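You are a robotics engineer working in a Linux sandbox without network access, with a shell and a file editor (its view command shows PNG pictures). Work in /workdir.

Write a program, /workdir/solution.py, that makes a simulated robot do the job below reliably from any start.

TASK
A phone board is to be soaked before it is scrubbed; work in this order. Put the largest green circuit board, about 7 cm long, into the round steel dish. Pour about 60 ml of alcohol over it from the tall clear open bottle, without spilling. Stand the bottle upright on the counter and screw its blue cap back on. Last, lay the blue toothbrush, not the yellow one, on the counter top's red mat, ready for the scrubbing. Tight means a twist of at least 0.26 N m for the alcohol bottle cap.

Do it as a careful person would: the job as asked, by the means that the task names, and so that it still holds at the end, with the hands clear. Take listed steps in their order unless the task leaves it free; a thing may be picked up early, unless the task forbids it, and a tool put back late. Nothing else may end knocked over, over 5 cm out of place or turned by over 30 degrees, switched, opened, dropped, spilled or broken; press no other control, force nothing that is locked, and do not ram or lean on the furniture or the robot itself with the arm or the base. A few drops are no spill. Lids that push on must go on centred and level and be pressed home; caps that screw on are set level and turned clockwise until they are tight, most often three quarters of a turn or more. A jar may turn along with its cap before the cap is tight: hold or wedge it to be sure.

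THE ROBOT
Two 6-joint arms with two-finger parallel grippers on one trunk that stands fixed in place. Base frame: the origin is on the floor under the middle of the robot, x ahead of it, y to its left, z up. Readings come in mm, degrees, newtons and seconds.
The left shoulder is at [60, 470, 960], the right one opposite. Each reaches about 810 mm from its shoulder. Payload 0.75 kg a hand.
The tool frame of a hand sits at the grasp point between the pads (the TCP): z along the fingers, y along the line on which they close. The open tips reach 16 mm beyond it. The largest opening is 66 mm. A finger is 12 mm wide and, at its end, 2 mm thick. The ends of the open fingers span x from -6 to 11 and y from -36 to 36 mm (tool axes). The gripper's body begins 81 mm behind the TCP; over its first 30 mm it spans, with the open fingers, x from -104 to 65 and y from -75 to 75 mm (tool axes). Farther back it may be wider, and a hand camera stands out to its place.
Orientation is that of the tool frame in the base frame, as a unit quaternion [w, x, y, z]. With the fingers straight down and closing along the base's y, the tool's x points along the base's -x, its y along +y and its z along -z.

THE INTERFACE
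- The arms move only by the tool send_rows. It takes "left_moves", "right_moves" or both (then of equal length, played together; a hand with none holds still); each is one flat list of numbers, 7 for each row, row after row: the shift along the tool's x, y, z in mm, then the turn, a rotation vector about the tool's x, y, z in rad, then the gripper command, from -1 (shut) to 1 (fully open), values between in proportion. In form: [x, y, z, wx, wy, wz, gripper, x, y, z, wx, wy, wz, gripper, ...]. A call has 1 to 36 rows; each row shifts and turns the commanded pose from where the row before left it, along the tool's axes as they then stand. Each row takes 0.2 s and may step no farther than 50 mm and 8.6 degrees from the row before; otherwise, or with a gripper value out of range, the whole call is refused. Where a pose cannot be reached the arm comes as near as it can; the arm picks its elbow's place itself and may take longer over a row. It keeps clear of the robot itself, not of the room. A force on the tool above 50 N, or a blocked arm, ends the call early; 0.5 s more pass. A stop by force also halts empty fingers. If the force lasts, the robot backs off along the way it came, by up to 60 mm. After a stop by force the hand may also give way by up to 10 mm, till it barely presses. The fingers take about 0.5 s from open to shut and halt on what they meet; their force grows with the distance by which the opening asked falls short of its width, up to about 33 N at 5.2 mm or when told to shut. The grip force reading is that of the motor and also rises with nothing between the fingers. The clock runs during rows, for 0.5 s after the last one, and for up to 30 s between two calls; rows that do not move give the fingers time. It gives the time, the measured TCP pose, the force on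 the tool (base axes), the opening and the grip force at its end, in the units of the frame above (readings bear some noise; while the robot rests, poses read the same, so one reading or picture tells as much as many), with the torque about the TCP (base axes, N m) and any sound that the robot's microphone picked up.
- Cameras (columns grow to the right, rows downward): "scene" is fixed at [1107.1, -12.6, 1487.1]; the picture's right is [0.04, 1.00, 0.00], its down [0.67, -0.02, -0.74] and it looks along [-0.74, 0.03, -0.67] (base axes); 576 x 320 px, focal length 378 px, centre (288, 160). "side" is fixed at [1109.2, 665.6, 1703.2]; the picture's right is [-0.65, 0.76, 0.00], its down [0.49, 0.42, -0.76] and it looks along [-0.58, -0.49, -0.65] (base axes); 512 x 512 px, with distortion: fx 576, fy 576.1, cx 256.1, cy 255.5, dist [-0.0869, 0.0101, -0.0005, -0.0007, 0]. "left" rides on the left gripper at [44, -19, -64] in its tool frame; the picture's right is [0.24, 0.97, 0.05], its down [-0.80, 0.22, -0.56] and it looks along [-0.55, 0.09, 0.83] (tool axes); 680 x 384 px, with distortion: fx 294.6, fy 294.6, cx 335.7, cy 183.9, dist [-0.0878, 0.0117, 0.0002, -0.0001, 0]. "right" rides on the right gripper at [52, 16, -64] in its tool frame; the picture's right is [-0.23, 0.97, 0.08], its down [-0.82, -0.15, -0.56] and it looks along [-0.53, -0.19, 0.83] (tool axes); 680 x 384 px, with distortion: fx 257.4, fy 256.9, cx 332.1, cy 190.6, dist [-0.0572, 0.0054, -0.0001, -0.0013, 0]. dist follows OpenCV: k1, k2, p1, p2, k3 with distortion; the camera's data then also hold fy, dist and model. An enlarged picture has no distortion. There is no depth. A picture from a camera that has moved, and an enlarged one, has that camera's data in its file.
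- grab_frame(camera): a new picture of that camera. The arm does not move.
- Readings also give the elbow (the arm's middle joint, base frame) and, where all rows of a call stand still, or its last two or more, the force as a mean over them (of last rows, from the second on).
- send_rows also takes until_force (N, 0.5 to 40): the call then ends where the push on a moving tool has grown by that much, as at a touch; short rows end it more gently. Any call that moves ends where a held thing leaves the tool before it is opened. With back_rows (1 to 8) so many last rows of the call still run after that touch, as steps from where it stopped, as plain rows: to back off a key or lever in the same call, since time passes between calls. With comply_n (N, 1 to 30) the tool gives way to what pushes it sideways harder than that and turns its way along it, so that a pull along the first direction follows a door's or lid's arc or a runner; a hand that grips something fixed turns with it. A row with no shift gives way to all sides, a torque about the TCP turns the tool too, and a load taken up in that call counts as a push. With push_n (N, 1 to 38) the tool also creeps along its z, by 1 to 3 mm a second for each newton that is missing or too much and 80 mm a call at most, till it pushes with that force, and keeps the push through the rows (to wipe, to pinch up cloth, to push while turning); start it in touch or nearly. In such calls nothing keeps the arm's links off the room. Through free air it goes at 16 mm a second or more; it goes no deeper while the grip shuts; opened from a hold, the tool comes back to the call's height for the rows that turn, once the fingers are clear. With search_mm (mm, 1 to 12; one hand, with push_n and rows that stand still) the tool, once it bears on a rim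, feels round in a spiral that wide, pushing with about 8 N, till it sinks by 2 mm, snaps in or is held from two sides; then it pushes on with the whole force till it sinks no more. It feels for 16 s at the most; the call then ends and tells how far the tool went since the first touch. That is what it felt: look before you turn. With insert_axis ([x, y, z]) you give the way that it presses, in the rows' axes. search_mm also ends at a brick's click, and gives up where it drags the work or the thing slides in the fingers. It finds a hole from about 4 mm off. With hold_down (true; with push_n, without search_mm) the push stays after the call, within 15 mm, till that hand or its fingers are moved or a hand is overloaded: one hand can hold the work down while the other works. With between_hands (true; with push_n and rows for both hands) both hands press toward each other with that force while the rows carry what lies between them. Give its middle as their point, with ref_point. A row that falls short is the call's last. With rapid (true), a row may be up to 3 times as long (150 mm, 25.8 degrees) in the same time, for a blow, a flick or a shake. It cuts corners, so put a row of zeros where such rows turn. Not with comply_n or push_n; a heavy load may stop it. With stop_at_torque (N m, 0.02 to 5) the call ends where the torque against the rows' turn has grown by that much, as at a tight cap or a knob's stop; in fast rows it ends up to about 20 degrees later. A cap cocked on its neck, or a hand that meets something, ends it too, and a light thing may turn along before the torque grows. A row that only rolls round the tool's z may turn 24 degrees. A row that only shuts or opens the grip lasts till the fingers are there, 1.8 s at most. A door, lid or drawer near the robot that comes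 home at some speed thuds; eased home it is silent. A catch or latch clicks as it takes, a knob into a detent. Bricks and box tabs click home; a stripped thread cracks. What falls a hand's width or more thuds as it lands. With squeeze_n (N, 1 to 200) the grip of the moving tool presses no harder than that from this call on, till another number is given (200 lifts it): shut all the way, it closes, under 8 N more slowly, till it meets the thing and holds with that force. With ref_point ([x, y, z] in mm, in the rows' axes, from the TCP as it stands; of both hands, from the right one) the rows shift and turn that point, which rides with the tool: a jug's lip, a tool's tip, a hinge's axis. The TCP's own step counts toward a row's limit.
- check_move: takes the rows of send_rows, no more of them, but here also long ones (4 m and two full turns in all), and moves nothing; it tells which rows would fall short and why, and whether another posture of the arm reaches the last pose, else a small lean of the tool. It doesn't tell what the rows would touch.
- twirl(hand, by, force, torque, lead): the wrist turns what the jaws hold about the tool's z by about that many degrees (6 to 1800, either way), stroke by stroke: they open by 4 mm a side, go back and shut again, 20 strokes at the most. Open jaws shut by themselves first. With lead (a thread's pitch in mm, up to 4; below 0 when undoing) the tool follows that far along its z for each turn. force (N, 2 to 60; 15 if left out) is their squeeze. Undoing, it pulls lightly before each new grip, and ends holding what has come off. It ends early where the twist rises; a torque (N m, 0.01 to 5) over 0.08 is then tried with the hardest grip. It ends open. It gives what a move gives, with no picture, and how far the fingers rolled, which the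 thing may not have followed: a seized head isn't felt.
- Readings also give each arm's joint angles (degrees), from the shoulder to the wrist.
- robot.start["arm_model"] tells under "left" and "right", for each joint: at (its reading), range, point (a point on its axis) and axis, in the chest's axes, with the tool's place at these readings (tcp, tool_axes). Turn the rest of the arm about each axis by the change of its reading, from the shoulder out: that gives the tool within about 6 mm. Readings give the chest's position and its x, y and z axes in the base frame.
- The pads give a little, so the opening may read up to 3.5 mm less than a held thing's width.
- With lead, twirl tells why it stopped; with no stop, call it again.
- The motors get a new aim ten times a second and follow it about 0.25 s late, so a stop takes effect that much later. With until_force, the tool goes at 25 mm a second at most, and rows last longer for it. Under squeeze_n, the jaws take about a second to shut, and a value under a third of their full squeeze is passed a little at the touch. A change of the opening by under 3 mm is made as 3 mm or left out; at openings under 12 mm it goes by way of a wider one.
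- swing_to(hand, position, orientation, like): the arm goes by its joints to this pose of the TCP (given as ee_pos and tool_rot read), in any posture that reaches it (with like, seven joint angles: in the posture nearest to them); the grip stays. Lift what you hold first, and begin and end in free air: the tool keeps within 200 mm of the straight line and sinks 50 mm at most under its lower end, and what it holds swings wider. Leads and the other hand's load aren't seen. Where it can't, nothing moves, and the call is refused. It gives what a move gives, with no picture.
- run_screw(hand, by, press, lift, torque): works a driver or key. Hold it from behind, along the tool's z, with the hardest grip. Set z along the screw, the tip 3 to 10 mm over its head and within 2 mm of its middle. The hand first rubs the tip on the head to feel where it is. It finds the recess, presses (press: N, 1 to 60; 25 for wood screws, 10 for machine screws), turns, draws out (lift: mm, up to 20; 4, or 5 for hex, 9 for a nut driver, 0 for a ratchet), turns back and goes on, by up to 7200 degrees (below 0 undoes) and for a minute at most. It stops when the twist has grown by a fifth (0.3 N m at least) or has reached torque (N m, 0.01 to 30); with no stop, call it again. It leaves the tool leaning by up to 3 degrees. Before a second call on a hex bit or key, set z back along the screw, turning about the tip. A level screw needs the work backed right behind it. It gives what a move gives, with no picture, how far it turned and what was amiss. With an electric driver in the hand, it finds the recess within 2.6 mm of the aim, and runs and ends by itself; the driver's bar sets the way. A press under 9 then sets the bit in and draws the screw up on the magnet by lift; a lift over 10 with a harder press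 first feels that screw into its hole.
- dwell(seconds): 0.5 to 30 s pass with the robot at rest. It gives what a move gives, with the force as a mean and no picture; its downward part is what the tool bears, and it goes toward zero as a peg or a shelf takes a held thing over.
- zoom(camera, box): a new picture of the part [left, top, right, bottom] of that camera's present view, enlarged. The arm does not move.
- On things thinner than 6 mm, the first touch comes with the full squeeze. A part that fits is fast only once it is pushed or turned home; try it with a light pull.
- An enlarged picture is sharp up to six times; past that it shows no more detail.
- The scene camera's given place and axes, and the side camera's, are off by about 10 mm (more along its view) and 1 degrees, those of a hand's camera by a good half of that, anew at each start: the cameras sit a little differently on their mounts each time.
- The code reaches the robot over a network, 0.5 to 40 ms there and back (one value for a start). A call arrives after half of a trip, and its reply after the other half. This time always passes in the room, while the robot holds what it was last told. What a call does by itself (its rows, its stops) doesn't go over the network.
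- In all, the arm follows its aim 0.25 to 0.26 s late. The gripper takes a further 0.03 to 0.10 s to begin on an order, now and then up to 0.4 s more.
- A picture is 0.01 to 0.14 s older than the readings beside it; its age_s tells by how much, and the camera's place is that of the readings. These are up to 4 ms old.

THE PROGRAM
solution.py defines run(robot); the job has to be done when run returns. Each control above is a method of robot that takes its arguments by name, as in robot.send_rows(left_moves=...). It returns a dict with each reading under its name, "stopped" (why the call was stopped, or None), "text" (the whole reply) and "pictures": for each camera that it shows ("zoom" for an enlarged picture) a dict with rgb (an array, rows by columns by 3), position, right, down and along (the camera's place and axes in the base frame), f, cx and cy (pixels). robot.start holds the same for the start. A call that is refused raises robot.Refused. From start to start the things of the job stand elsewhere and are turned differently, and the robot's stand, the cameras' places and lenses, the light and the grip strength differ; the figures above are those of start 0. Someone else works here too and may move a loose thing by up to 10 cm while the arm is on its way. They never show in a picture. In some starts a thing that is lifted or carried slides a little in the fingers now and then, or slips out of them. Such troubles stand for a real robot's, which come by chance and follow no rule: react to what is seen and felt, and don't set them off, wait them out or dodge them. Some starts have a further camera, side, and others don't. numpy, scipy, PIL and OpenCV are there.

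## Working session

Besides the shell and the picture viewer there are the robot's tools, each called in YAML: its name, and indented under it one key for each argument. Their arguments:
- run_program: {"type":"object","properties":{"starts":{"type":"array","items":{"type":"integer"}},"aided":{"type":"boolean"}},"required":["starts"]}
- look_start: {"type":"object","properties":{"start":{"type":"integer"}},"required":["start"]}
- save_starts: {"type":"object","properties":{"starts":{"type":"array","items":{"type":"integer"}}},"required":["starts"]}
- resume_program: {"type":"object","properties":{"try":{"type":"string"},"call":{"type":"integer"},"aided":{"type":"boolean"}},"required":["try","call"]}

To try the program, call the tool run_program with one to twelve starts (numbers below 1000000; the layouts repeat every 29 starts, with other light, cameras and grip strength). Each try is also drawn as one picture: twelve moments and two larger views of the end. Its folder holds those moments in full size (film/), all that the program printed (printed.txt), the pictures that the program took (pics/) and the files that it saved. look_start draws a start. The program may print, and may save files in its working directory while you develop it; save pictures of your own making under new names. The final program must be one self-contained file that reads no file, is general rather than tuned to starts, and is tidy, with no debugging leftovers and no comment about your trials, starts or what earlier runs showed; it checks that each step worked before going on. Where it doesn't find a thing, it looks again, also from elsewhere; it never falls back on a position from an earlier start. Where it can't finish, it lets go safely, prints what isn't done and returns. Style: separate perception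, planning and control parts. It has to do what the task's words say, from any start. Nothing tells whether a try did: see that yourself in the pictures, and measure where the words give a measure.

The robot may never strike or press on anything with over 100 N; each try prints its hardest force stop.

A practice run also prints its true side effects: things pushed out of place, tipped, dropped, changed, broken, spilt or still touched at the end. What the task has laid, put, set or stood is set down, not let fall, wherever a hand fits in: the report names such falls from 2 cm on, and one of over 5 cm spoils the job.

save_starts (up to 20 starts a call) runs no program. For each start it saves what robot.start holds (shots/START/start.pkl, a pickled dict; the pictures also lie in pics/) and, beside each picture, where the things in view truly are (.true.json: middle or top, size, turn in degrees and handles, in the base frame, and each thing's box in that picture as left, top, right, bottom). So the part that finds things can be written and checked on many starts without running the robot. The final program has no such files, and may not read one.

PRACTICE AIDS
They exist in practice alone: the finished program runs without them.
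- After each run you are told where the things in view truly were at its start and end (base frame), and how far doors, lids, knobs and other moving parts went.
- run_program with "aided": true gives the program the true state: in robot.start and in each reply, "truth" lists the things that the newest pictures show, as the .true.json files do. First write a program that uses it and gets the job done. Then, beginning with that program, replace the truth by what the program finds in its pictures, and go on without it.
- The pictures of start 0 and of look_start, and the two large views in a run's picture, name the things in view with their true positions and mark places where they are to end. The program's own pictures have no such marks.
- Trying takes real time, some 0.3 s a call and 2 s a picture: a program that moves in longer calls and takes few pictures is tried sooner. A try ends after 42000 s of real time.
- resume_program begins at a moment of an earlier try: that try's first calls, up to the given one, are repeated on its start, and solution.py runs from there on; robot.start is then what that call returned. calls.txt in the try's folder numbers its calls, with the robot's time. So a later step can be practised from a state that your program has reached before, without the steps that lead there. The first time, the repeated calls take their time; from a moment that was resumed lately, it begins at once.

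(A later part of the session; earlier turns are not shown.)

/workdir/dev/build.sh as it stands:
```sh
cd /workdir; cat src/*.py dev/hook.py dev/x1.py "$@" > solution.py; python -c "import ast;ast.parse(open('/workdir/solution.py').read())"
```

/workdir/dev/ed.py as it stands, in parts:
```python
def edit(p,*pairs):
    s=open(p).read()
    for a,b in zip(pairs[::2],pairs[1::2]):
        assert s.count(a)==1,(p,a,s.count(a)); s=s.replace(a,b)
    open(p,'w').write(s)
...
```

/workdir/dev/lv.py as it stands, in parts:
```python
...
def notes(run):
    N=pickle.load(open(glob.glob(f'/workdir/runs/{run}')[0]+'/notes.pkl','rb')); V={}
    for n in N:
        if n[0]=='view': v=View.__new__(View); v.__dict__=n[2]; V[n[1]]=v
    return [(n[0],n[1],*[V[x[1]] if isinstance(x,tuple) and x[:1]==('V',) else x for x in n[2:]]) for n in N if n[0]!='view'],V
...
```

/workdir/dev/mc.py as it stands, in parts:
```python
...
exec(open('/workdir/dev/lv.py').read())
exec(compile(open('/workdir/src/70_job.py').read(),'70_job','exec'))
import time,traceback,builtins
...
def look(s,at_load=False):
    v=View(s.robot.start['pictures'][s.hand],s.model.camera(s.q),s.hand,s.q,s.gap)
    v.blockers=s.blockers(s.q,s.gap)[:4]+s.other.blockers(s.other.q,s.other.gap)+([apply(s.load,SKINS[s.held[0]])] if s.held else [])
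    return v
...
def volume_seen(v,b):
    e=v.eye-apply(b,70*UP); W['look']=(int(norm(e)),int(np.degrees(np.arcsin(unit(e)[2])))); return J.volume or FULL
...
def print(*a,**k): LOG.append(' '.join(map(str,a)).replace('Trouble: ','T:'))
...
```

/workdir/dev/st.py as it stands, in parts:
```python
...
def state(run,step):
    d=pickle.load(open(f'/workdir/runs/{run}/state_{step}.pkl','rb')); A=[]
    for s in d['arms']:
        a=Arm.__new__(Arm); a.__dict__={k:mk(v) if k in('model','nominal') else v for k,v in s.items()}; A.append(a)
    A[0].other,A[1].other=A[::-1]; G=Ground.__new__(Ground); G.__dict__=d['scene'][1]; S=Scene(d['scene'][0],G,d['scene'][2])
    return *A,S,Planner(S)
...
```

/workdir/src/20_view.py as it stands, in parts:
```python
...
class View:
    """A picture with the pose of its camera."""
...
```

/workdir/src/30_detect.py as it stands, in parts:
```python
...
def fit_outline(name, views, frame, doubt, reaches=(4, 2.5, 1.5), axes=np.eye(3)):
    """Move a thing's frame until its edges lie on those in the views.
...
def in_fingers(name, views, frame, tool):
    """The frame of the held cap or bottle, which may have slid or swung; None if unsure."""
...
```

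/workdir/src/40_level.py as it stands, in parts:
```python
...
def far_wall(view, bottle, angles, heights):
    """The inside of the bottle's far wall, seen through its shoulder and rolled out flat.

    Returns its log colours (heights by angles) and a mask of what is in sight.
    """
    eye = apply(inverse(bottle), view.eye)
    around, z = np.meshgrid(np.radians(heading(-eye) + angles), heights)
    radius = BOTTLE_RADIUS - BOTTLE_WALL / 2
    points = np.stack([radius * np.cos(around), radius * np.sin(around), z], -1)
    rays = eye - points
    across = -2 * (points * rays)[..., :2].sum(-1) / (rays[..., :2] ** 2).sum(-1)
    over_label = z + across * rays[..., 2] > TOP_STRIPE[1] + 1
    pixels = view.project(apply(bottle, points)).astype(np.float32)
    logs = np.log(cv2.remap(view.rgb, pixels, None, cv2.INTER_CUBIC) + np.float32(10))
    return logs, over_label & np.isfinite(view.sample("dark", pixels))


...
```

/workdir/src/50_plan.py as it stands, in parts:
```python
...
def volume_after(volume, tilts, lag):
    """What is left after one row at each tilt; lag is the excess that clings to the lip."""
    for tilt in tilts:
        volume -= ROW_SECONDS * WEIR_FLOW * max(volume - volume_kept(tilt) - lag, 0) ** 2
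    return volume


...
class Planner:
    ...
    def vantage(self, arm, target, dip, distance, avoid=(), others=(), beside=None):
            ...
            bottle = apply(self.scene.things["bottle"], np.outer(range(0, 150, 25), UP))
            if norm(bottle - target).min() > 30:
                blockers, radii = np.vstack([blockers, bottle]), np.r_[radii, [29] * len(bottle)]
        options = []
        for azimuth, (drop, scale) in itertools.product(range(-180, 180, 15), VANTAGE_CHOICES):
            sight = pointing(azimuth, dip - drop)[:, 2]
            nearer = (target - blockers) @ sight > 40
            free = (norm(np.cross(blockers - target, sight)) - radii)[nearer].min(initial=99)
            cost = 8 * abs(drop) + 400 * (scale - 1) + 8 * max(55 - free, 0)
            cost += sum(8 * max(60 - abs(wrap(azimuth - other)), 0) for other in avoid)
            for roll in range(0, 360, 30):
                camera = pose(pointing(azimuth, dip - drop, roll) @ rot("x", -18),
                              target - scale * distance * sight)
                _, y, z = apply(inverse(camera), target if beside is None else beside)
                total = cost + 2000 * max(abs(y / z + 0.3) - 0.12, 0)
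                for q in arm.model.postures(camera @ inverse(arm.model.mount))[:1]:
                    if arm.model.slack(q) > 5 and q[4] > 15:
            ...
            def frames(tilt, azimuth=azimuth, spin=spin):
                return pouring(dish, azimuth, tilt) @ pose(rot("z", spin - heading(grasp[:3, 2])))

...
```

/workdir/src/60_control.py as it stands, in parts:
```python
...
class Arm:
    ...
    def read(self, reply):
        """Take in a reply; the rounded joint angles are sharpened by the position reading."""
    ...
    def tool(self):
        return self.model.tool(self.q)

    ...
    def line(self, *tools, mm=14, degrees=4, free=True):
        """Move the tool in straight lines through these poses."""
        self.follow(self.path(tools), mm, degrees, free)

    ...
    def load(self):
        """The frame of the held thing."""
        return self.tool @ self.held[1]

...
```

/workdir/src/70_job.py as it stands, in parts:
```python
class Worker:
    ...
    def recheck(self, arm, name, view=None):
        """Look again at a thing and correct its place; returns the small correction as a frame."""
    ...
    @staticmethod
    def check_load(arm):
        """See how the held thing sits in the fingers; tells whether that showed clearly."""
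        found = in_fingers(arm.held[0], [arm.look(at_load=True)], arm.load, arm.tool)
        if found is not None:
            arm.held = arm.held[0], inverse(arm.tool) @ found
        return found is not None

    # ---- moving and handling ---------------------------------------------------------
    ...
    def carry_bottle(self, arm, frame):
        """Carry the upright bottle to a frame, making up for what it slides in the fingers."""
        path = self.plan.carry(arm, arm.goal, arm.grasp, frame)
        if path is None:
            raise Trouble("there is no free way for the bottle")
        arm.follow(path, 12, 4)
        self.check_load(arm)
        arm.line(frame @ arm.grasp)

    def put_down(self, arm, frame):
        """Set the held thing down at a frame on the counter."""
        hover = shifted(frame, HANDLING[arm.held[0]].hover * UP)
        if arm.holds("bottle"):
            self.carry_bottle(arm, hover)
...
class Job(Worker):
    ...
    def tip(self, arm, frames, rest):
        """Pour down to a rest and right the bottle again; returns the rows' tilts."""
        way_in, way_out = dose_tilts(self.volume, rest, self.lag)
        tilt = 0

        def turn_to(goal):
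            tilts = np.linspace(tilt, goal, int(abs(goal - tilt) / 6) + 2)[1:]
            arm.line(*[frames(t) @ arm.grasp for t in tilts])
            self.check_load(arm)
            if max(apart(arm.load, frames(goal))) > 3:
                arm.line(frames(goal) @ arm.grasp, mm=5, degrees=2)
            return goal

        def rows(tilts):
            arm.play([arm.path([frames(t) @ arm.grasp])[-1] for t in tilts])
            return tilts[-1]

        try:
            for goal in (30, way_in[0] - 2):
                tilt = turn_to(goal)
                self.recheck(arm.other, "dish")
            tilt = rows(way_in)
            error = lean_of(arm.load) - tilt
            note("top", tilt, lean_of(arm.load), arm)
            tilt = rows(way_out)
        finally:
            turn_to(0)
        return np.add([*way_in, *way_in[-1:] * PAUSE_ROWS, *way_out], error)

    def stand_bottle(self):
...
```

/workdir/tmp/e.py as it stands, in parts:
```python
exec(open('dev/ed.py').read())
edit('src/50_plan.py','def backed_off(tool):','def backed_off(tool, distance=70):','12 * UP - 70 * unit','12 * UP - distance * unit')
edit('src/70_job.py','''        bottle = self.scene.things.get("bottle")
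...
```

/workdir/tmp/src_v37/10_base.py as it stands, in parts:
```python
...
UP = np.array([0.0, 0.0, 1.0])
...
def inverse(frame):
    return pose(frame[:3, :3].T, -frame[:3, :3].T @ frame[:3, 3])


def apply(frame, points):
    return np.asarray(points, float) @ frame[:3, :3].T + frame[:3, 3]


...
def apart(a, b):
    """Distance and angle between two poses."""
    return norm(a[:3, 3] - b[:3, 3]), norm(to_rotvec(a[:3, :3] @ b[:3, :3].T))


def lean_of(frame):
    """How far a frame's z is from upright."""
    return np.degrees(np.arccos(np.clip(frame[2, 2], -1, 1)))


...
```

```bash
cd /workdir && for r in 038_start136 037_start131 037_start121 037_start128; do echo $r; grep -E "hold bottle|fingers bottle|top |POURED|true tilt" runs/$r/notes.txt | cut -c1-130; done; cat dev/st.py dev/sv.py
```

```text
038_start136
104 210.7 hold bottle 51.70
105 210.7 fingers bottle 0.73 [0. 0. 0.] [0. 0. 0.] V105
107 219.3 fingers bottle 0.76 [ 4.3  1.1 -5.2] [-0.  -2.7  0. ] V107
112 230.2 fingers bottle 0.76 [0. 0. 0.] [0. 0. 0.] V112
115 234.5 fingers bottle 0.84 [ 0.2 -0.9 -1.6] [ 0.  -1.3 -0. ] V115
118 241.7 top 90.00 90.19 
118 241.7 true tilt 93 [805.0, 894.0] [337.0, 276.0, 849.0] [347.8 275.7 854.7]
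121 251.6 fingers bottle 0.84 [1.7 1.  3.7] [-0.1  2.   0.2] V121
127 265.8 POURED 133.99 94.11 None 90.19 11.00 
129 268.9 fingers bottle 0.81 [0. 0. 0.] [0. 0. 0.] V129
132 273.2 fingers bottle 0.81 [0. 0. 0.] [0. 0. 0.] V132
134 278.0 top 92.27 92.40 
134 278.0 true tilt 92 [812.0, 898.0] [341.0, 275.0, 855.0] [348.1 274.8 855.1]
137 287.9 fingers bottle 0.81 [0. 0. 0.] [0. 0. 0.] V137
138 287.9 POURED 94.11 73.03 None 92.40 11.00 
140 294.7 fingers bottle 0.77 [ 0.8 -0.8  0.6] [ 0.1 -0.5 -0.2] V140
143 308.5 fingers bottle 0.78 [-1.1  0.4 -0.7] [-0.1 -0.1  0.2] V143
178 371.9 hold bottle 51.40
037_start131
87 171.3 hold bottle 53.50
88 171.3 fingers bottle 0.94 [ 0.8 -0.6 -1.4] [-0.1  0.8  0.2] V88
90 178.4 fingers bottle 0.92 [-0.   0.2 -0.1] [ 0.  -0.4 -0.1] V90
95 186.6 fingers bottle 0.91 [0.3 0.2 0.6] [-0.1  1.1  0.2] V95
98 190.6 fingers bottle 0.84 [ 0.3  1.8 -2.9] [ 0.1 -1.8 -0.3] V98
100 196.1 top 87.32 87.49 
100 196.1 true tilt 88 [805.0, 890.0] [321.0, -62.0, 847.0] [312.5 -62.4 850.4]
103 205.6 fingers bottle 0.88 [-0.6 -1.6  3.1] [ 0.1  0.4 -0.2] V103
105 207.3 POURED 159.60 120.05 118.72 87.49 11.00 
107 210.5 fingers bottle 0.92 [ 0.7 -0.2 -0.3] [-0.1  1.4  0.5] V107
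110 214.8 fingers bottle 0.81 [ 0.4 -0.6 -0.3] [ 0.   0.5 -0. ] V110
112 219.4 top 89.26 89.61 
112 219.4 true tilt 88 [809.0, 893.0] [322.0, -63.0, 851.0] [312.1 -62.9 851.2]
115 229.1 fingers bottle 0.85 [-0.6  0.1 -0.5] [ 0.  -1.3 -0.1] V115
116 229.1 POURED 118.72 96.57 109.85 89.61 9.50 
118 232.7 fingers bottle 0.94 [0.3 0.3 0.8] [-0.   0.7  0.1] V118
121 236.9 fingers bottle 0.85 [-0.2 -0.   0.1] [-0.   0.3  0.1] V121
123 241.7 top 90.79 90.80 
123 241.7 true tilt 90 [811.0, 891.0] [322.0, -64.0, 851.0] [312.6 -63.3 851.4]
126 251.4 fingers bottle 0.87 [-0.3 -0.2 -0.7] [ 0.  -1.1 -0.1] V126
128 253.1 POURED 109.85 99.59 98.03 90.80 26.00 
130 256.7 fingers bottle 0.89 [-0.4  0.   0.2] [ 0.1 -0.6 -0.2] V130
132 264.0 fingers bottle 0.89 [-0.1 -0.   0.5] [ 0.1 -0.  -0.1] V132
152 299.6 hold bottle 54.50
153 299.6 fingers bottle 0.83 [ 1.5 -0.7 -2.2] [-0.1  1.4  0.4] V153
155 302.8 fingers bottle 0.81 [-0.7  0.4  0.8] [ 0.  -0.1 -0.1] V155
200 383.4 hold bottle 54.50
201 383.4 fingers bottle 0.91 [ 1.2 -0.3 -1.4] [-0.   0.9  0.1] V201
203 386.9 fingers bottle 0.86 [ 1.   0.6 -1.7] [ 0.2 -1.  -0.5] V203
252 473.9 hold bottle 53.50
253 473.9 fingers bottle 0.82 [ 1.3 -0.1 -1.8] [-0.1  1.3  0.3] V253
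255 476.9 fingers bottle 0.83 [-0.2 -0.6  0.3] [ 0.1 -0.1 -0.3] V255
300 556.9 hold bottle 53.50
301 556.9 fingers bottle 0.87 [ 0.9  0.2 -1. ] [-0.1  0.9  0.3] V301
303 559.9 fingers bottle 0.78 [ 0.5 -0.7 -1.1] [-0.   0.4  0. ] V303
348 640.1 hold bottle 53.80
349 640.1 fingers bottle 0.83 [ 1.2 -0.4 -1.7] [-0.1  1.1  0.3] V349
351 643.1 fingers bottle 0.81 [ 0.5 -0.3 -0.4] [ 0.   0.3 -0. ] V351
398 734.8 hold bottle 53.80
399 734.8 fingers bottle 0.90 [ 2.  -0.4 -2.5] [-0.1  1.9  0.6] V399
401 742.5 fingers bottle 0.87 [-1.3  0.6  1.7] [ 0.1 -0.6 -0.4] V401
444 820.5 hold bottle 53.80
445 820.5 fingers bottle 0.92 [ 1.   0.2 -0.7] [-0.1  1.3  0.2] V445
447 823.6 fingers bottle 0.94 [-0.9 -0.4  0. ] [ 0.2 -1.3 -0.5] V447
037_start121
91 179.4 hold bottle 51.30
92 179.4 fingers bottle 0.93 [-0.3 -0.6 -0.1] [ 0.2 -0.5 -0.7] V92
94 185.1 fingers bottle 0.92 [0.1 0.3 0.3] [ 0.  -0.  -0.1] V94
99 193.1 fingers bottle 0.91 [-0.4 -0.1  0.1] [-0.  -0.2  0. ] V99
102 197.0 fingers bottle 0.77 [ 0.7  0.1 -0.6] [ 0.   0.1 -0. ] V102
104 202.6 top 86.09 86.03 
104 202.6 true tilt 87 [799.0, 885.0] [374.0, -25.0, 842.0] [374.4 -22.9 845. ]
107 212.4 fingers bottle 0.89 [-0.  -0.2  0.5] [-0.   0.2  0.1] V107
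108 212.4 POURED 171.92 134.45 120.19 86.03 11.00 
110 216.1 fingers bottle 0.90 [-0.1  0.  -0.3] [-0. -0.  0.] V110
113 220.2 fingers bottle 0.80 [-0.1 -0.   0. ] [ 0. -0. -0.] V113
115 223.3 top 86.31 86.62 
115 223.3 true tilt 87 [801.0, 886.0] [376.0, -23.0, 843.0] [376.  -21.3 846.4]
118 233.0 fingers bottle 0.92 [ 0.2 -0.1  0. ] [ 0.  -0.  -0.1] V118
119 233.0 POURED 120.19 109.62 112.81 86.62 -4.00 
121 236.7 fingers bottle 0.93 [0.1 0.2 0.1] [-0.   0.   0.1] V121
123 241.3 fingers bottle 0.95 [-0.2 -0.1  0.1] [-0.  -0.2  0. ] V123
153 291.9 hold bottle 51.10
037_start128
87 176.4 hold bottle 50.40
88 176.4 fingers bottle 0.69 [-0.6 -0.7  0.4] [ 0.  -0.1 -0.1] V88
90 181.2 fingers bottle 0.63 [ 0.3 -0.  -0.3] [ 0.1  0.1 -0.3] V90
95 192.6 fingers bottle 0.72 [-0.1  1.5  0.1] [0.  0.8 1.8] V95
99 198.1 fingers bottle 0.71 [ 0.5  0.1 -0.2] [ 0.   0.4 -0. ] V99
101 203.9 top 91.27 91.03 
101 203.9 true tilt 92 [823.0, 895.0] [361.0, -81.0, 859.0] [360.3 -78.9 854.3]
104 213.8 fingers bottle 0.67 [-0.6 -1.6  0. ] [ 0.1 -1.  -1.4] V104
106 215.5 POURED 122.17 86.32 78.82 91.03 11.00 
108 218.7 fingers bottle 0.70 [0.1 1.7 0.1] [-0.1  0.7  1.2] V108
111 223.2 fingers bottle 0.74 [-0.   0.  -0.1] [-0.   0.2  0.1] V111
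113 227.4 top 92.65 92.55 
113 227.4 true tilt 93 [824.0, 899.0] [361.0, -81.0, 861.0] [360.5 -78.3 856.4]
116 237.3 fingers bottle 0.68 [ 0.1 -1.9  0.2] [ 0.1 -0.9 -1.3] V116
118 239.1 POURED 78.82 62.83 68.47 92.55 3.00 
120 242.3 fingers bottle 0.74 [-0.3  1.4  0.1] [-0.2  0.3  1.2] V120
123 246.9 fingers bottle 0.79 [ 0.1  0.  -0.3] [-0.1  0.3  0.3] V123
125 250.7 top 93.10 93.19 
125 250.7 true tilt 94 [823.0, 901.0] [360.0, -81.0, 862.0] [360.3 -78.8 857.4]
128 260.6 fingers bottle 0.61 [ 0.3 -1.3 -0.2] [ 0.1 -0.2 -0.9] V128
130 262.3 POURED 68.47 61.68 65.52 93.19 10.00 
132 269.1 fingers bottle 0.62 [-0.2 -0.1  0.2] [ 0.1 -0.2 -0.8] V132
134 274.6 fingers bottle 0.65 [-0.   1.4  0.4] [-0.1 -0.1  1.2] V134
170 335.1 hold bottle 49.80
exec(open('/workdir/dev/lv.py').read())
def mk(x): m=ArmModel.__new__(ArmModel); m.__dict__=x; return m
def state(run,step):
    d=pickle.load(open(f'/workdir/runs/{run}/state_{step}.pkl','rb')); A=[]
    for s in d['arms']:
        a=Arm.__new__(Arm); a.__dict__={k:mk(v) if k in('model','nominal') else v for k,v in s.items()}; A.append(a)
    A[0].other,A[1].other=A[::-1]; G=Ground.__new__(Ground); G.__dict__=d['scene'][1]; S=Scene(d['scene'][0],G,d['scene'][2])
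    return *A,S,Planner(S)
def groundpic(S):
    g=S.ground; im=np.dstack([(g.clutter_distance<0)*200,np.clip(g.bare_radius*3,0,255),(g.bare_radius>38)*200]).astype(np.uint8); im=cv2.resize(im,None,fx=2,fy=2,interpolation=0)
    for n,F in S.things.items():
        p=((F[:2,3]-g.LOW)/2)[::-1].astype(int).tolist(); cv2.circle(im,p,3,(255,255,255),-1); cv2.putText(im,n,p,0,.4,(255,255,0))
    return im
exec(open('/workdir/dev/lv.py').read())
# show views: cols scale run:n,n run:tag ...
ims=[]
for a in sys.argv[3:]:
    run,w=a.split(':')
    for d in sorted(glob.glob('runs/'+run)):
        N,V=notes(d[5:])
        for x in w.split(','):
            for v in ([V[int(x)]] if x.isdigit() else list(V.values())[int(x):] if x[0]=='-' else [y for n in N if n[0]==x for y in n if isinstance(y,View)]):
                im=big(v,float(sys.argv[2])).copy(); cv2.putText(im,f'{d[14:]}:{v.n}',(4,16),0,.5,(255,255,0),2); ims.append(im)
show(ims,int(sys.argv[1]))
```

```bash
cd /workdir && export OMP_NUM_THREADS=1 && python dev/sv.py 2 0.9 038_start136:105,107,115,116 039_start124:level && grep -nE "confirm bottle|wall|creep" runs/038_start136/notes.txt | sed -n 1,14p | cut -c1-120;  grep -nE "confirm bottle|wall|fingers bottle" runs/039_start124/notes.txt | sed -n 1,14p | cut -c1-120
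```

```text
26:81 165.9 confirm bottle inf 0.98 [-0.2  0.7 -0.1] 0.00 V81
27:83 167.8 confirm bottle inf 0.95 [ 0.2  0.1 -0.2] 0.00 V83
30:88 174.4 fingers bottle 0.95 [0. 0. 0.] [0. 0. 0.] V88
31:90 178.0 fingers bottle 0.97 [0. 0. 0.] [0. 0. 0.] V90
33:93 183.7 wall 0.93 86.20 167.98 1.32 1.32 
34:95 186.8 fingers bottle 0.88 [ 1.3  0.4 -2.3] [-0.1 -2.7  0.5] V95
36:98 191.1 fingers bottle 0.98 [ 0.8  0.1 -1.1] [ 0.  -3.8 -0. ] V98
40:104 208.1 fingers bottle 0.98 [0. 0. 0.] [0. 0. 0.] V104
42:105 208.1 wall 0.92 86.60 132.02 1.50 1.43 
44:107 211.7 fingers bottle 0.96 [ 2.2  0.4 -2. ] [ 0.1 -3.1 -1.1] V107
46:111 217.6 fingers bottle 0.97 [ 0.8 -0.2  0.2] [ 0.1 -3.4 -0.3] V111
50:117 233.7 fingers bottle 0.97 [0. 0. 0.] [0. 0. 0.] V117
52:118 233.7 wall 0.90 86.80 110.84 1.43 1.34 
55:120 238.1 fingers bottle 0.95 [0. 0. 0.] [0. 0. 0.] V120Traceback (most recent call last):
  File "/workdir/dev/sv.py", line 9, in <module>
    for v in ([V[int(x)]] if x.isdigit() else list(V.values())[int(x):] if x[0]=='-' else [y for n in N if n[0]==x for y in n if isinstance(y,View)]):
               ~^^^^^^^^
KeyError: 116
```

View /workdir/tmp/m.png

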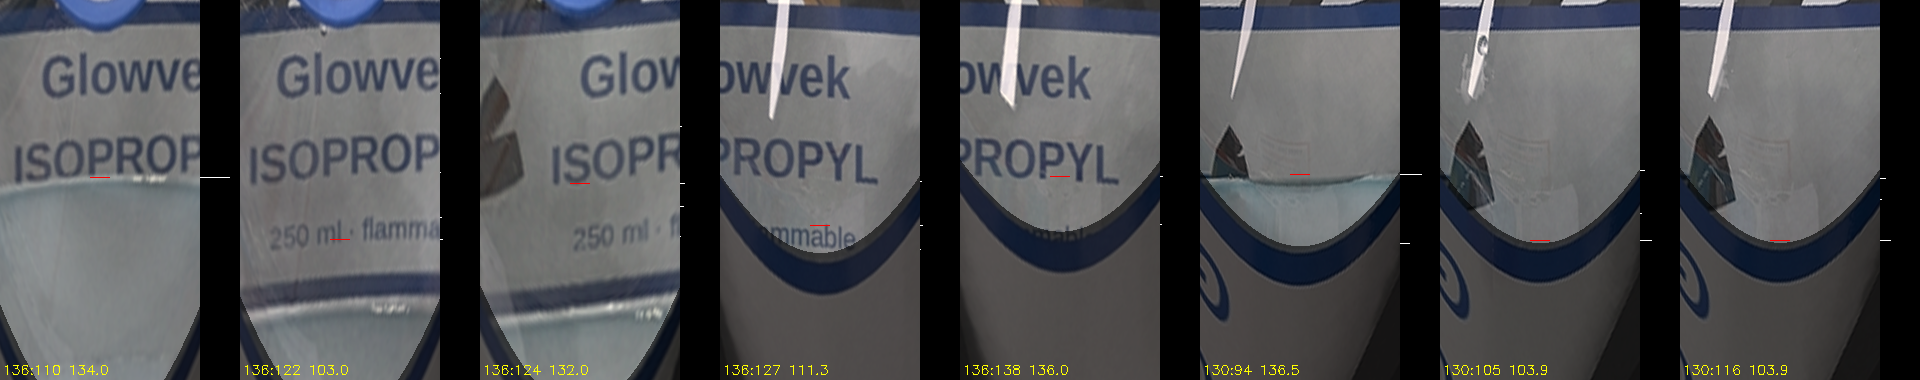

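```bash
cd /workdir && export OMP_NUM_THREADS=1 && python dev/sv.py 2 0.9 038_start136:105,107,115,117 039_start142:93,96 2>&1 | tail -1; grep -E "confirm dish|fingers" runs/039_start142/notes.txt | cut -c1-100; grep -E "confirm dish" runs/038_start136/notes.txt | cut -c1-100
```

```text
KeyError: 96
68 139.9 confirm dish inf 0.96 [ 1.  -0.3  0. ] 0.00 V68
72 144.5 confirm dish inf 1.00 [0.3 0.1 0. ] 0.00 V72
78 154.9 confirm dish inf 0.98 [0.6 0.4 0. ] 0.00 V78
88 181.1 fingers bottle 0.84 [0. 0. 0.] [0. 0. 0.] V88
90 185.3 fingers bottle 0.85 [0. 0. 0.] [0. 0. 0.] V90
95 194.1 fingers bottle 0.90 [0. 0. 0.] [0. 0. 0.] V95
97 195.9 confirm dish inf 0.99 [-1.1 -1.2  0. ] 0.00 V97
99 199.5 fingers bottle 0.87 [0. 0. 0.] [0. 0. 0.] V99
101 201.2 confirm dish inf 1.00 [-0.1  0.4  0. ] 0.00 V101
105 216.2 fingers bottle 0.86 [0. 0. 0.] [0. 0. 0.] V105
109 221.0 fingers bottle 0.89 [0. 0. 0.] [0. 0. 0.] V109
111 222.7 confirm dish inf 0.92 [ 0.1 -0.4  0. ] 0.00 V111
113 226.5 fingers bottle 0.87 [0. 0. 0.] [0. 0. 0.] V113
115 228.2 confirm dish inf 0.98 [-0.1  0.3  0. ] 0.00 V115
119 242.5 fingers bottle 0.83 [0. 0. 0.] [0. 0. 0.] V119
122 246.8 fingers bottle 0.83 [0. 0. 0.] [0. 0. 0.] V122
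124 257.6 fingers bottle 0.86 [0. 0. 0.] [0. 0. 0.] V124
157 314.6 fingers cap 1.00 [-0.4 -0.7  0.3] [0. 0. 0.] V157
85 174.7 confirm dish inf 1.00 [-0.2  0.4  0. ] 0.00 V85
89 179.4 confirm dish inf 1.00 [ 0.1 -0.1  0. ] 0.00 V89
95 190.6 confirm dish inf 0.97 [ 1.2 -0.5  0. ] 0.00 V95
113 230.2 confirm dish inf 0.98 [-0.6  0.3  0. ] 0.00 V113
117 236.2 confirm dish inf 0.94 [0.1 0.2 0. ] 0.00 V117
130 268.9 confirm dish inf 1.00 [-0.3  0.3  0. ] 0.00 V130
133 273.2 confirm dish inf 0.99 [-0.2  0.4  0. ] 0.00 V133
```

```bash
cd /workdir && export OMP_NUM_THREADS=1 && python dev/sv.py 3 0.9 038_start136:105,107,115,117 039_start142:99,101 2>&1 | tail -1
```

```text
(no output)
```

View /workdir/tmp/m.png

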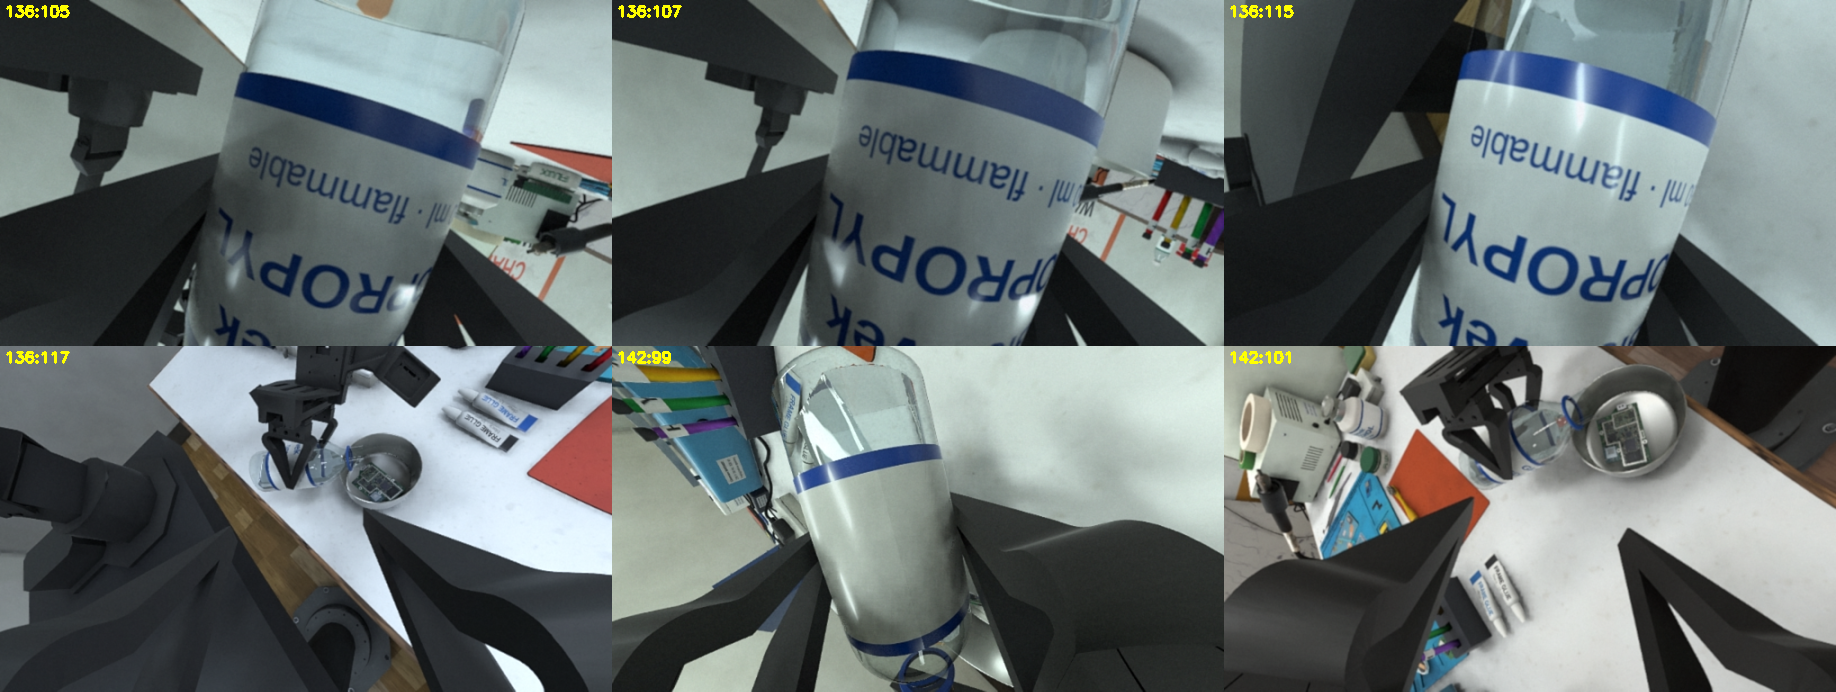

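```bash
cd /workdir && export OMP_NUM_THREADS=1 && cat > dev/k3.py <<'E'
exec(open('dev/st.py').read())
def mv(d): v=View.__new__(View); v.__dict__=d; return v
D=[]
for d in sorted(glob.glob('runs/03[789]_start*')):
    try: N,V=notes(d[5:]); L,R,S,P=state(d[5:],'pour_alcohol')
    except Exception: continue
    st,log=pickle.load(open(d+'/log.pkl','rb'))
    q={}; first=True; own=[]; dish=S.things['dish'][:3,3].copy()
    for n in N:
        if n[0]=='sent': q[n[2]]=n[4]
        if n[0]=='level': z=n[2]; A=L if z.hand=='right' else R; held=inverse(A.model.tool(q[A.hand]))@n[3]; lev=(z.__dict__,A.model.tool(q[A.hand]),held); H=held
        if n[0]=='fingers' and n[2]=='bottle':
            own.append(n[-1])
            if 'H' in globals() and H is not None:
                T=A.model.tool(q[A.hand]); F=in_fingers('bottle',[n[-1]],T@H,T); H=H if F is None else inverse(T)@F
        if n[0]=='confirm' and n[2]=='dish' and own: pre=(n[-1].__dict__,A.model.tool(q[A.hand]),H,own[-1].__dict__); dish+=n[5]
        if n[0]=='top': top=(A.model.tool(q[A.hand]),n[3],lev,pre); tr={o['name']:o for l in log[:n[1]] if isinstance(l[2],dict) for o in l[2].get('truth') or []}; c=np.array(tr['alcohol bottle']['centre'])-tr['steel wash dish']['centre']+dish+[0,0,21]
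        if n[0]=='POURED': po=n
        if n[0]=='tilts':
            seen=po[4]
            if d.endswith('038_start136') and first: seen=65
            if d.endswith('038_start130'): seen=None
            if seen is not None and (seen>76 or seen==65):
                dl=min(np.arange(-5,5,.05),key=lambda x:abs(volume_after(po[2],n[2]+x,11)-seen))
                D.append((d[7:8]+d[14:],top,top[1]+dl,c))
            first=False
        if n[0]=='step' and n[2]=='stand_bottle': break
    H=None
pickle.dump(D,open('tmp/tilts2.pkl','wb'))
E
python dev/k3.py; cat > dev/k4.py <<'E'
exec(open('dev/st.py').read())
def mv(d): v=View.__new__(View); v.__dict__=d; return v
np.set_printoptions(precision=1)
E=[]
for name,(T,used,(z,Tz,Hz),(p,Tp,H,op)),imp,c in pickle.load(open('tmp/tilts2.pkl','rb')):
    z,p,op=map(mv,(z,p,op))
    Hs=[H,inverse(Tz)@fit_outline('bottle',[z],Tz@Hz,[3,3,3,2,2,0],(7,4,2,1.5))[0],inverse(Tp)@fit_outline('bottle',[p],Tp@H,[3,3,3,2,2,1],(7,4,2,1.5))[0]]
    Hs.append(sorted(Hs,key=lambda h:lean_of(Tp@h))[1])
    F=in_fingers('bottle',[p],Tp@H,Tp); Hs.append(H if F is None else inverse(Tp)@F)
    E.append([lean_of(T@h)-imp for h in Hs]); print(name,np.array(E[-1]),*[(apply(T@h,74*UP)-c).round().astype(int) for h in Hs])
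E=np.array(E); print(np.median(E,0),E.std(0).round(2).tolist(),abs(E).max(0))
E
python dev/k4.py
```

```text
7118 [0.2 0.3 0.6 0.3 0.2] [1 1 0] [0 2 0] [1 1 1] [0 2 0] [1 1 0]
7119 [-0.1 -0.4  0.5 -0.1 -0.1] [1 1 0] [0 1 0] [ 1 -1  1] [1 1 0] [1 1 0]
7119 [ 0.5 -0.1  1.6  0.5  0.5] [0 1 0] [-1  2  0] [ 0 -1  1] [0 1 0] [0 1 0]
7120 [ 0.3 -0.  -0.4 -0.   0.3] [0 0 1] [1 2 0] [0 1 1] [1 2 0] [0 0 1]
7121 [-1.5 -1.3 -0.9 -1.3 -1.5] [-3  0  0] [-2  0 -1] [-2  0  0] [-2  0 -1] [-3  0  0]
7121 [-1.  -1.1 -0.4 -1.  -1. ] [-3 -1  0] [-3  0  0] [-3  1  1] [-3 -1  0] [-3 -1  0]
7122 [-0.4 -0.2  0.3 -0.2 -0.4] [1 0 0] [1 0 1] [ 0  1 -1] [1 0 1] [1 0 0]
7122 [-0.3 -0.1  0.4 -0.1 -0.3] [1 0 0] [1 1 1] [-1  1 -2] [1 1 1] [1 0 0]
7123 [ 0.1 -0.2 -0.3 -0.2  0.1] [0 0 2] [ 3 -1  3] [-1  0  2] [ 3 -1  3] [0 0 2]
7127 [-0.2  0.2  1.4  0.2 -0.2] [ 0 -1  2] [1 0 2] [ 0 -2  0] [1 0 2] [ 0 -1  2]
7127 [-0.5 -0.1  1.1 -0.1 -0.5] [ 1 -1  2] [1 0 2] [ 0 -2  0] [1 0 2] [ 1 -1  2]
7128 [-0.2  0.1  1.8  0.1 -0.2] [0 0 1] [1 0 2] [ 0 -2  0] [1 0 2] [0 0 1]
7131 [ 0.3  0.2 -0.6  0.2  0.3] [-1 -1  1] [0 4 0] [-2  1  1] [0 4 0] [-1 -1  1]
7131 [ 0.1  0.5 -1.   0.1  0.1] [-2  0  1] [0 4 0] [-2  1  2] [-2  0  1] [-2  0  1]
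7131 [-0.9  0.4 -1.5 -0.9 -0.5] [ 2 -3  4] [0 4 0] [-1  1  2] [ 2 -3  4] [-1  0  3]
8120 [ 0.2 -0.2  0.5  0.2  0.2] [ 0 -1  0] [2 2 0] [0 1 2] [ 0 -1  0] [ 0 -1  0]
8131 [-0.1  0.3  0.5  0.3 -0.1] [ 0 -1  0] [ 0  2 -1] [0 0 2] [ 0  2 -1] [ 0 -1  0]
8131 [0.2 0.6 1.  0.6 0.2] [ 1 -1  0] [ 1  3 -1] [1 0 1] [ 1  3 -1] [ 1 -1  0]
8132 [-0.1  0.1  0.7  0.1 -0.1] [1 1 1] [ 1 -1  1] [-1  1  1] [ 1 -1  1] [1 1 1]
8133 [-0.2 -0.8  1.9 -0.2 -0.2] [ 0  0 -2] [ 3 -1 -3] [1 1 0] [ 0  0 -2] [ 0  0 -2]
8133 [-0.3 -0.9  0.4 -0.3 -0.3] [ 0  1 -2] [ 3  0 -3] [1 2 1] [ 0  1 -2] [ 0  1 -2]
8134 [-0.5 -0.2  0.  -0.2 -0.5] [ 0 -1  1] [ 1  2 -1] [0 0 3] [ 1  2 -1] [ 0 -1  1]
8134 [-0.1  0.1  0.2  0.1 -0.1] [0 0 1] [ 1  2 -1] [0 0 2] [ 1  2 -1] [0 0 1]
8135 [-0.1 -0.6 -0.4 -0.4 -0.1] [-3  2  0] [-1  6  0] [-2  2  0] [-2  2  0] [-3  2  0]
8136 [-3.4 -0.2  0.4 -0.2  0.4] [5 2 6] [0 0 2] [0 3 0] [0 0 2] [0 3 1]
8137 [0.  0.2 0.3 0.2 0. ] [-1  0  1] [2 4 0] [-1  1  2] [2 4 0] [-1  0  1]
9124 [-0.1  5.5 -0.2 -0.1 -0.1] [2 2 0] [ 2  7 -5] [ 3  1 -1] [2 2 0] [2 2 0]
9124 [-0.   4.2  0.7  0.7 -0. ] [2 0 0] [ 1  5 -3] [2 0 0] [2 0 0] [2 0 0]
9125 [ 0.  -0.9 -0.9 -0.9  0. ] [-1  1  1] [2 2 0] [0 1 1] [0 1 1] [-1  1  1]
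9125 [ 0.1 -0.9 -0.8 -0.8  0.1] [-1  0  1] [3 1 1] [0 0 2] [0 0 2] [-1  0  1]
9131 [0.1 0.4 0.8 0.4 0.1] [ 0 -1  0] [ 0  2 -1] [0 0 1] [ 0  2 -1] [ 0 -1  0]
9131 [0.3 0.6 1.  0.6 0.3] [ 1 -1  0] [ 1  2 -1] [1 0 1] [ 1  2 -1] [ 1 -1  0]
9138 [0.  0.5 1.  0.5 0. ] [0 0 1] [-1  3 -1] [-1  1  3] [-1  3 -1] [0 0 1]
9138 [0.2 0.7 1.4 0.7 0.2] [0 1 1] [-1  4 -1] [0 1 2] [-1  4 -1] [0 1 1]
9139 [0.1 0.1 1.2 0.1 0. ] [ 1 -2  2] [1 0 0] [ 1 -1  1] [1 0 0] [ 1 -2  2]
9139 [0.3 0.2 1.  0.3 0.3] [ 2 -1  2] [2 1 0] [ 2 -1  1] [ 2 -1  2] [ 2 -1  2]
9140 [0.2 0.3 1.  0.3 0.2] [-1  2  1] [ 3 -4 -1] [-1  1  1] [ 3 -4 -1] [-1  2  1]
9140 [ 0.  -0.2  0.9  0.   0. ] [0 2 1] [0 1 0] [0 1 0] [0 2 1] [0 2 1]
9141 [-0.2 -0.1  0.8 -0.1 -0.2] [0 0 2] [0 0 0] [0 0 3] [0 0 0] [0 0 2]
9141 [-0.2 -0.3  0.4 -0.2 -0.2] [0 0 1] [0 1 0] [1 0 2] [0 0 1] [0 0 1]
9142 [ 0.3 -0.3  1.7  0.3  0.3] [1 0 2] [2 0 1] [2 0 1] [1 0 2] [1 0 2]
9142 [0.6 0.2 1.9 0.6 0.6] [ 1 -1  2] [1 0 1] [1 0 1] [ 1 -1  2] [ 1 -1  2]
9143 [-0.7 -0.4 -0.4 -0.4 -0.7] [1 1 2] [-2  3 -1] [0 1 2] [-2  3 -1] [1 1 2]
9144 [-0.3  1.5  0.6  0.6 -0.3] [0 0 1] [ 5  3 -2] [1 0 0] [1 0 0] [0 0 1]
9144 [0.  0.2 0.5 0.2 0. ] [ 0 -1  0] [ 1  1 -1] [1 0 1] [ 1  1 -1] [ 0 -1  0]
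[-0.   0.1  0.5  0.1  0. ] [0.63, 1.14, 0.82, 0.46, 0.38] [3.4 5.5 1.9 1.3 1.5]
```

```bash
cd /workdir && export OMP_NUM_THREADS=1 && cp -r src tmp/src_v39 && cat dev/ed.py && cat > dev/l2.py <<'E'
exec(open('/workdir/dev/lv.py').read())
out=[]
def note(tag,*a):
    if tag=='wall': out.append(f'{a[2]:.0f}/{a[4]:.2f}')
for d in sorted(glob.glob('runs/03[789]_start*')):
    try: L=[(n[2].n,n[2],n[3]) for n in notes(d[5:])[0] if n[0]=='level']
    except Exception: continue
    out.clear()
    for k,v,B in L: volume_seen(v,B)
    print(d[7:8]+d[14:],*out)
E
python dev/l2.py > tmp/l2a.txt; python - <<'E'
exec(open('dev/ed.py').read())
edit('src/40_level.py','TOP_STRIPE[1] + 1','TOP_STRIPE[1] + 3')
edit('src/50_plan.py','cost = 8 * abs(drop)','cost = 14 * abs(drop)')
edit('src/70_job.py','''    def check_load(arm):
        """See how the held thing sits in the fingers; tells whether that showed clearly."""
        found = in_fingers(arm.held[0], [arm.look(at_load=True)], arm.load, arm.tool)
        if found is not None:
            arm.held = arm.held[0], inverse(arm.tool) @ found
        return found is not None
''','''    def check_load(arm, view=None):
        """See how the held thing sits in the fingers, by their own camera or in another view."""
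        found = in_fingers(arm.held[0], [view or arm.look(at_load=True)], arm.load, arm.tool)
        if found is not None:
            arm.held = arm.held[0], inverse(arm.tool) @ found
''','''            self.check_load(arm)
            if max(apart(arm.load, frames(goal))) > 3:
                arm.line(frames(goal) @ arm.grasp, mm=5, degrees=2)
            return goal
''','''            self.check_load(arm)
            return goal

        def settle():
            if max(apart(arm.load, frames(tilt))) > 3:
                arm.line(frames(tilt) @ arm.grasp, mm=5, degrees=2)
''','''                self.recheck(arm.other, "dish")
            tilt = rows(way_in)''','''                view = arm.other.look()
                self.recheck(arm.other, "dish", view)
                self.check_load(arm, view)
                settle()
            tilt = rows(way_in)''','''        finally:
            turn_to(0)
''','''        finally:
            tilt = turn_to(0)
            settle()
''')
E
grep -n "check_load" src/*.py dev/mc.py; python dev/l2.py > tmp/l2b.txt; paste -d'|' tmp/l2a.txt tmp/l2b.txt
```

```text
def edit(p,*pairs):
    s=open(p).read()
    for a,b in zip(pairs[::2],pairs[1::2]):
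        assert s.count(a)==1,(p,a,s.count(a)); s=s.replace(a,b)
    open(p,'w').write(s)
def cut(p,a,b,new):
    s=open(p).read(); i=s.index(a); j=s.index(b,i+1) if b else len(s); open(p,'w').write(s[:i]+new+s[j:])
src/70_job.py:104:    def check_load(arm, view=None):
src/70_job.py:166:        self.check_load(arm)
src/70_job.py:351:        self.check_load(arm)
src/70_job.py:388:            self.check_load(arm)
src/70_job.py:404:                self.check_load(arm, view)
src/70_job.py:419:            self.check_load(arm)
src/70_job.py:475:        self.check_load(arm)
7118 127/1.56 94/1.43 100/0.01|7118 127/1.56 94/1.43 100/0.01
7119 145/1.37 105/1.22 83/0.88|7119 145/1.36 105/1.22 83/0.92
7120 125/1.26 91/0.85 108/0.04 118/0.00 107/0.06 108/0.03 122/0.11|7120 125/1.26 91/0.87 108/0.04 118/0.00 107/0.06 108/0.03 122/0.11
7121 172/1.12 120/1.04 113/1.05|7121 172/1.12 120/1.04 113/1.05
7122 171/0.28 170/0.21 169/0.47 168/0.22 169/0.36 168/0.28 171/0.23 170/0.41 169/0.57 171/0.14 168/0.19 170/0.32 169/0.41 128/0.86 111/0.49|7122 171/0.28 170/0.21 169/0.47 168/0.22 169/0.36 168/0.28 171/0.23 170/0.41 169/0.56 171/0.14 168/0.19 170/0.31 169/0.41 128/0.86 111/0.49
7123 123/1.24 83/0.35 112/0.10 112/0.15 121/0.17|7123 123/1.24 83/0.34 112/0.10 112/0.15 121/0.17
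7125|7125
7127 165/1.00 122/1.19 102/1.15|7127 165/1.00 122/1.19 102/1.15
7128 122/0.96 79/0.51 117/0.00 116/0.12|7128 122/0.96 79/0.54 117/0.00 116/0.12
7131 160/0.49 119/0.89 110/0.75 98/0.68|7131 160/0.49 119/0.89 110/0.77 98/0.68
8120 126/1.26 97/1.01 102/0.02|8120 126/1.26 97/1.02 102/0.02
8125|8125
8130 136/0.47 104/0.26 104/0.22|8130 136/0.84 139/0.17 134/0.20
8131 159/0.98 119/1.45 98/1.26|8131 159/0.98 119/1.45 98/1.26
8132 124/1.16 92/0.63 106/0.01|8132 124/1.16 92/0.63 106/0.01
8133 172/1.18 133/1.14 116/1.24|8133 172/1.18 133/1.14 116/1.24
8134 149/1.54 110/1.56 93/1.37|8134 149/1.54 110/1.56 93/1.37
8135 125/1.32 95/0.85 130/0.04|8135 125/1.32 95/0.85 130/0.04
8136 134/1.17 103/0.03 132/0.04 111/0.02 136/0.02|8136 134/1.17 103/0.03 132/0.04 111/0.04 136/0.10
8137 128/1.26 94/0.90 112/0.02|8137 128/1.26 94/0.90 112/0.02
9124 168/1.32 132/1.43 111/1.34|9124 168/1.32 132/1.43 111/1.34
9125 152/1.54 111/1.44 93/1.19|9125 152/1.54 111/1.44 93/1.19
9131 158/0.98 120/1.46 99/1.24|9131 158/0.98 120/1.46 99/1.24
9138 161/1.39 122/1.45 100/1.37|9138 161/1.39 122/1.45 100/1.37
9139 149/1.24 110/1.15 89/0.77|9139 149/1.24 110/1.15 89/0.78
9140 144/1.00 108/1.09 81/0.87|9140 144/0.99 108/1.09 81/0.88
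9141 165/1.45 121/1.63 104/1.61|9141 165/1.45 121/1.63 104/1.61
9142 161/1.00 122/1.07 104/1.03|9142 161/1.00 122/1.07 104/1.03
9143 122/1.24 87/0.84 111/0.02|9143 122/1.24 87/0.84 111/0.02
9144 171/1.23 130/1.41 112/1.38|9144 171/1.23 130/1.41 112/1.38
```

```bash
cd /workdir && export OMP_NUM_THREADS=1 && sh dev/build.sh && python dev/mc.py 1 2 3 2>&1 | tail -5
```

```text
1 2 
 3 OK  25s 712 clutter -19 left:grip_bottle>come_to>go
```

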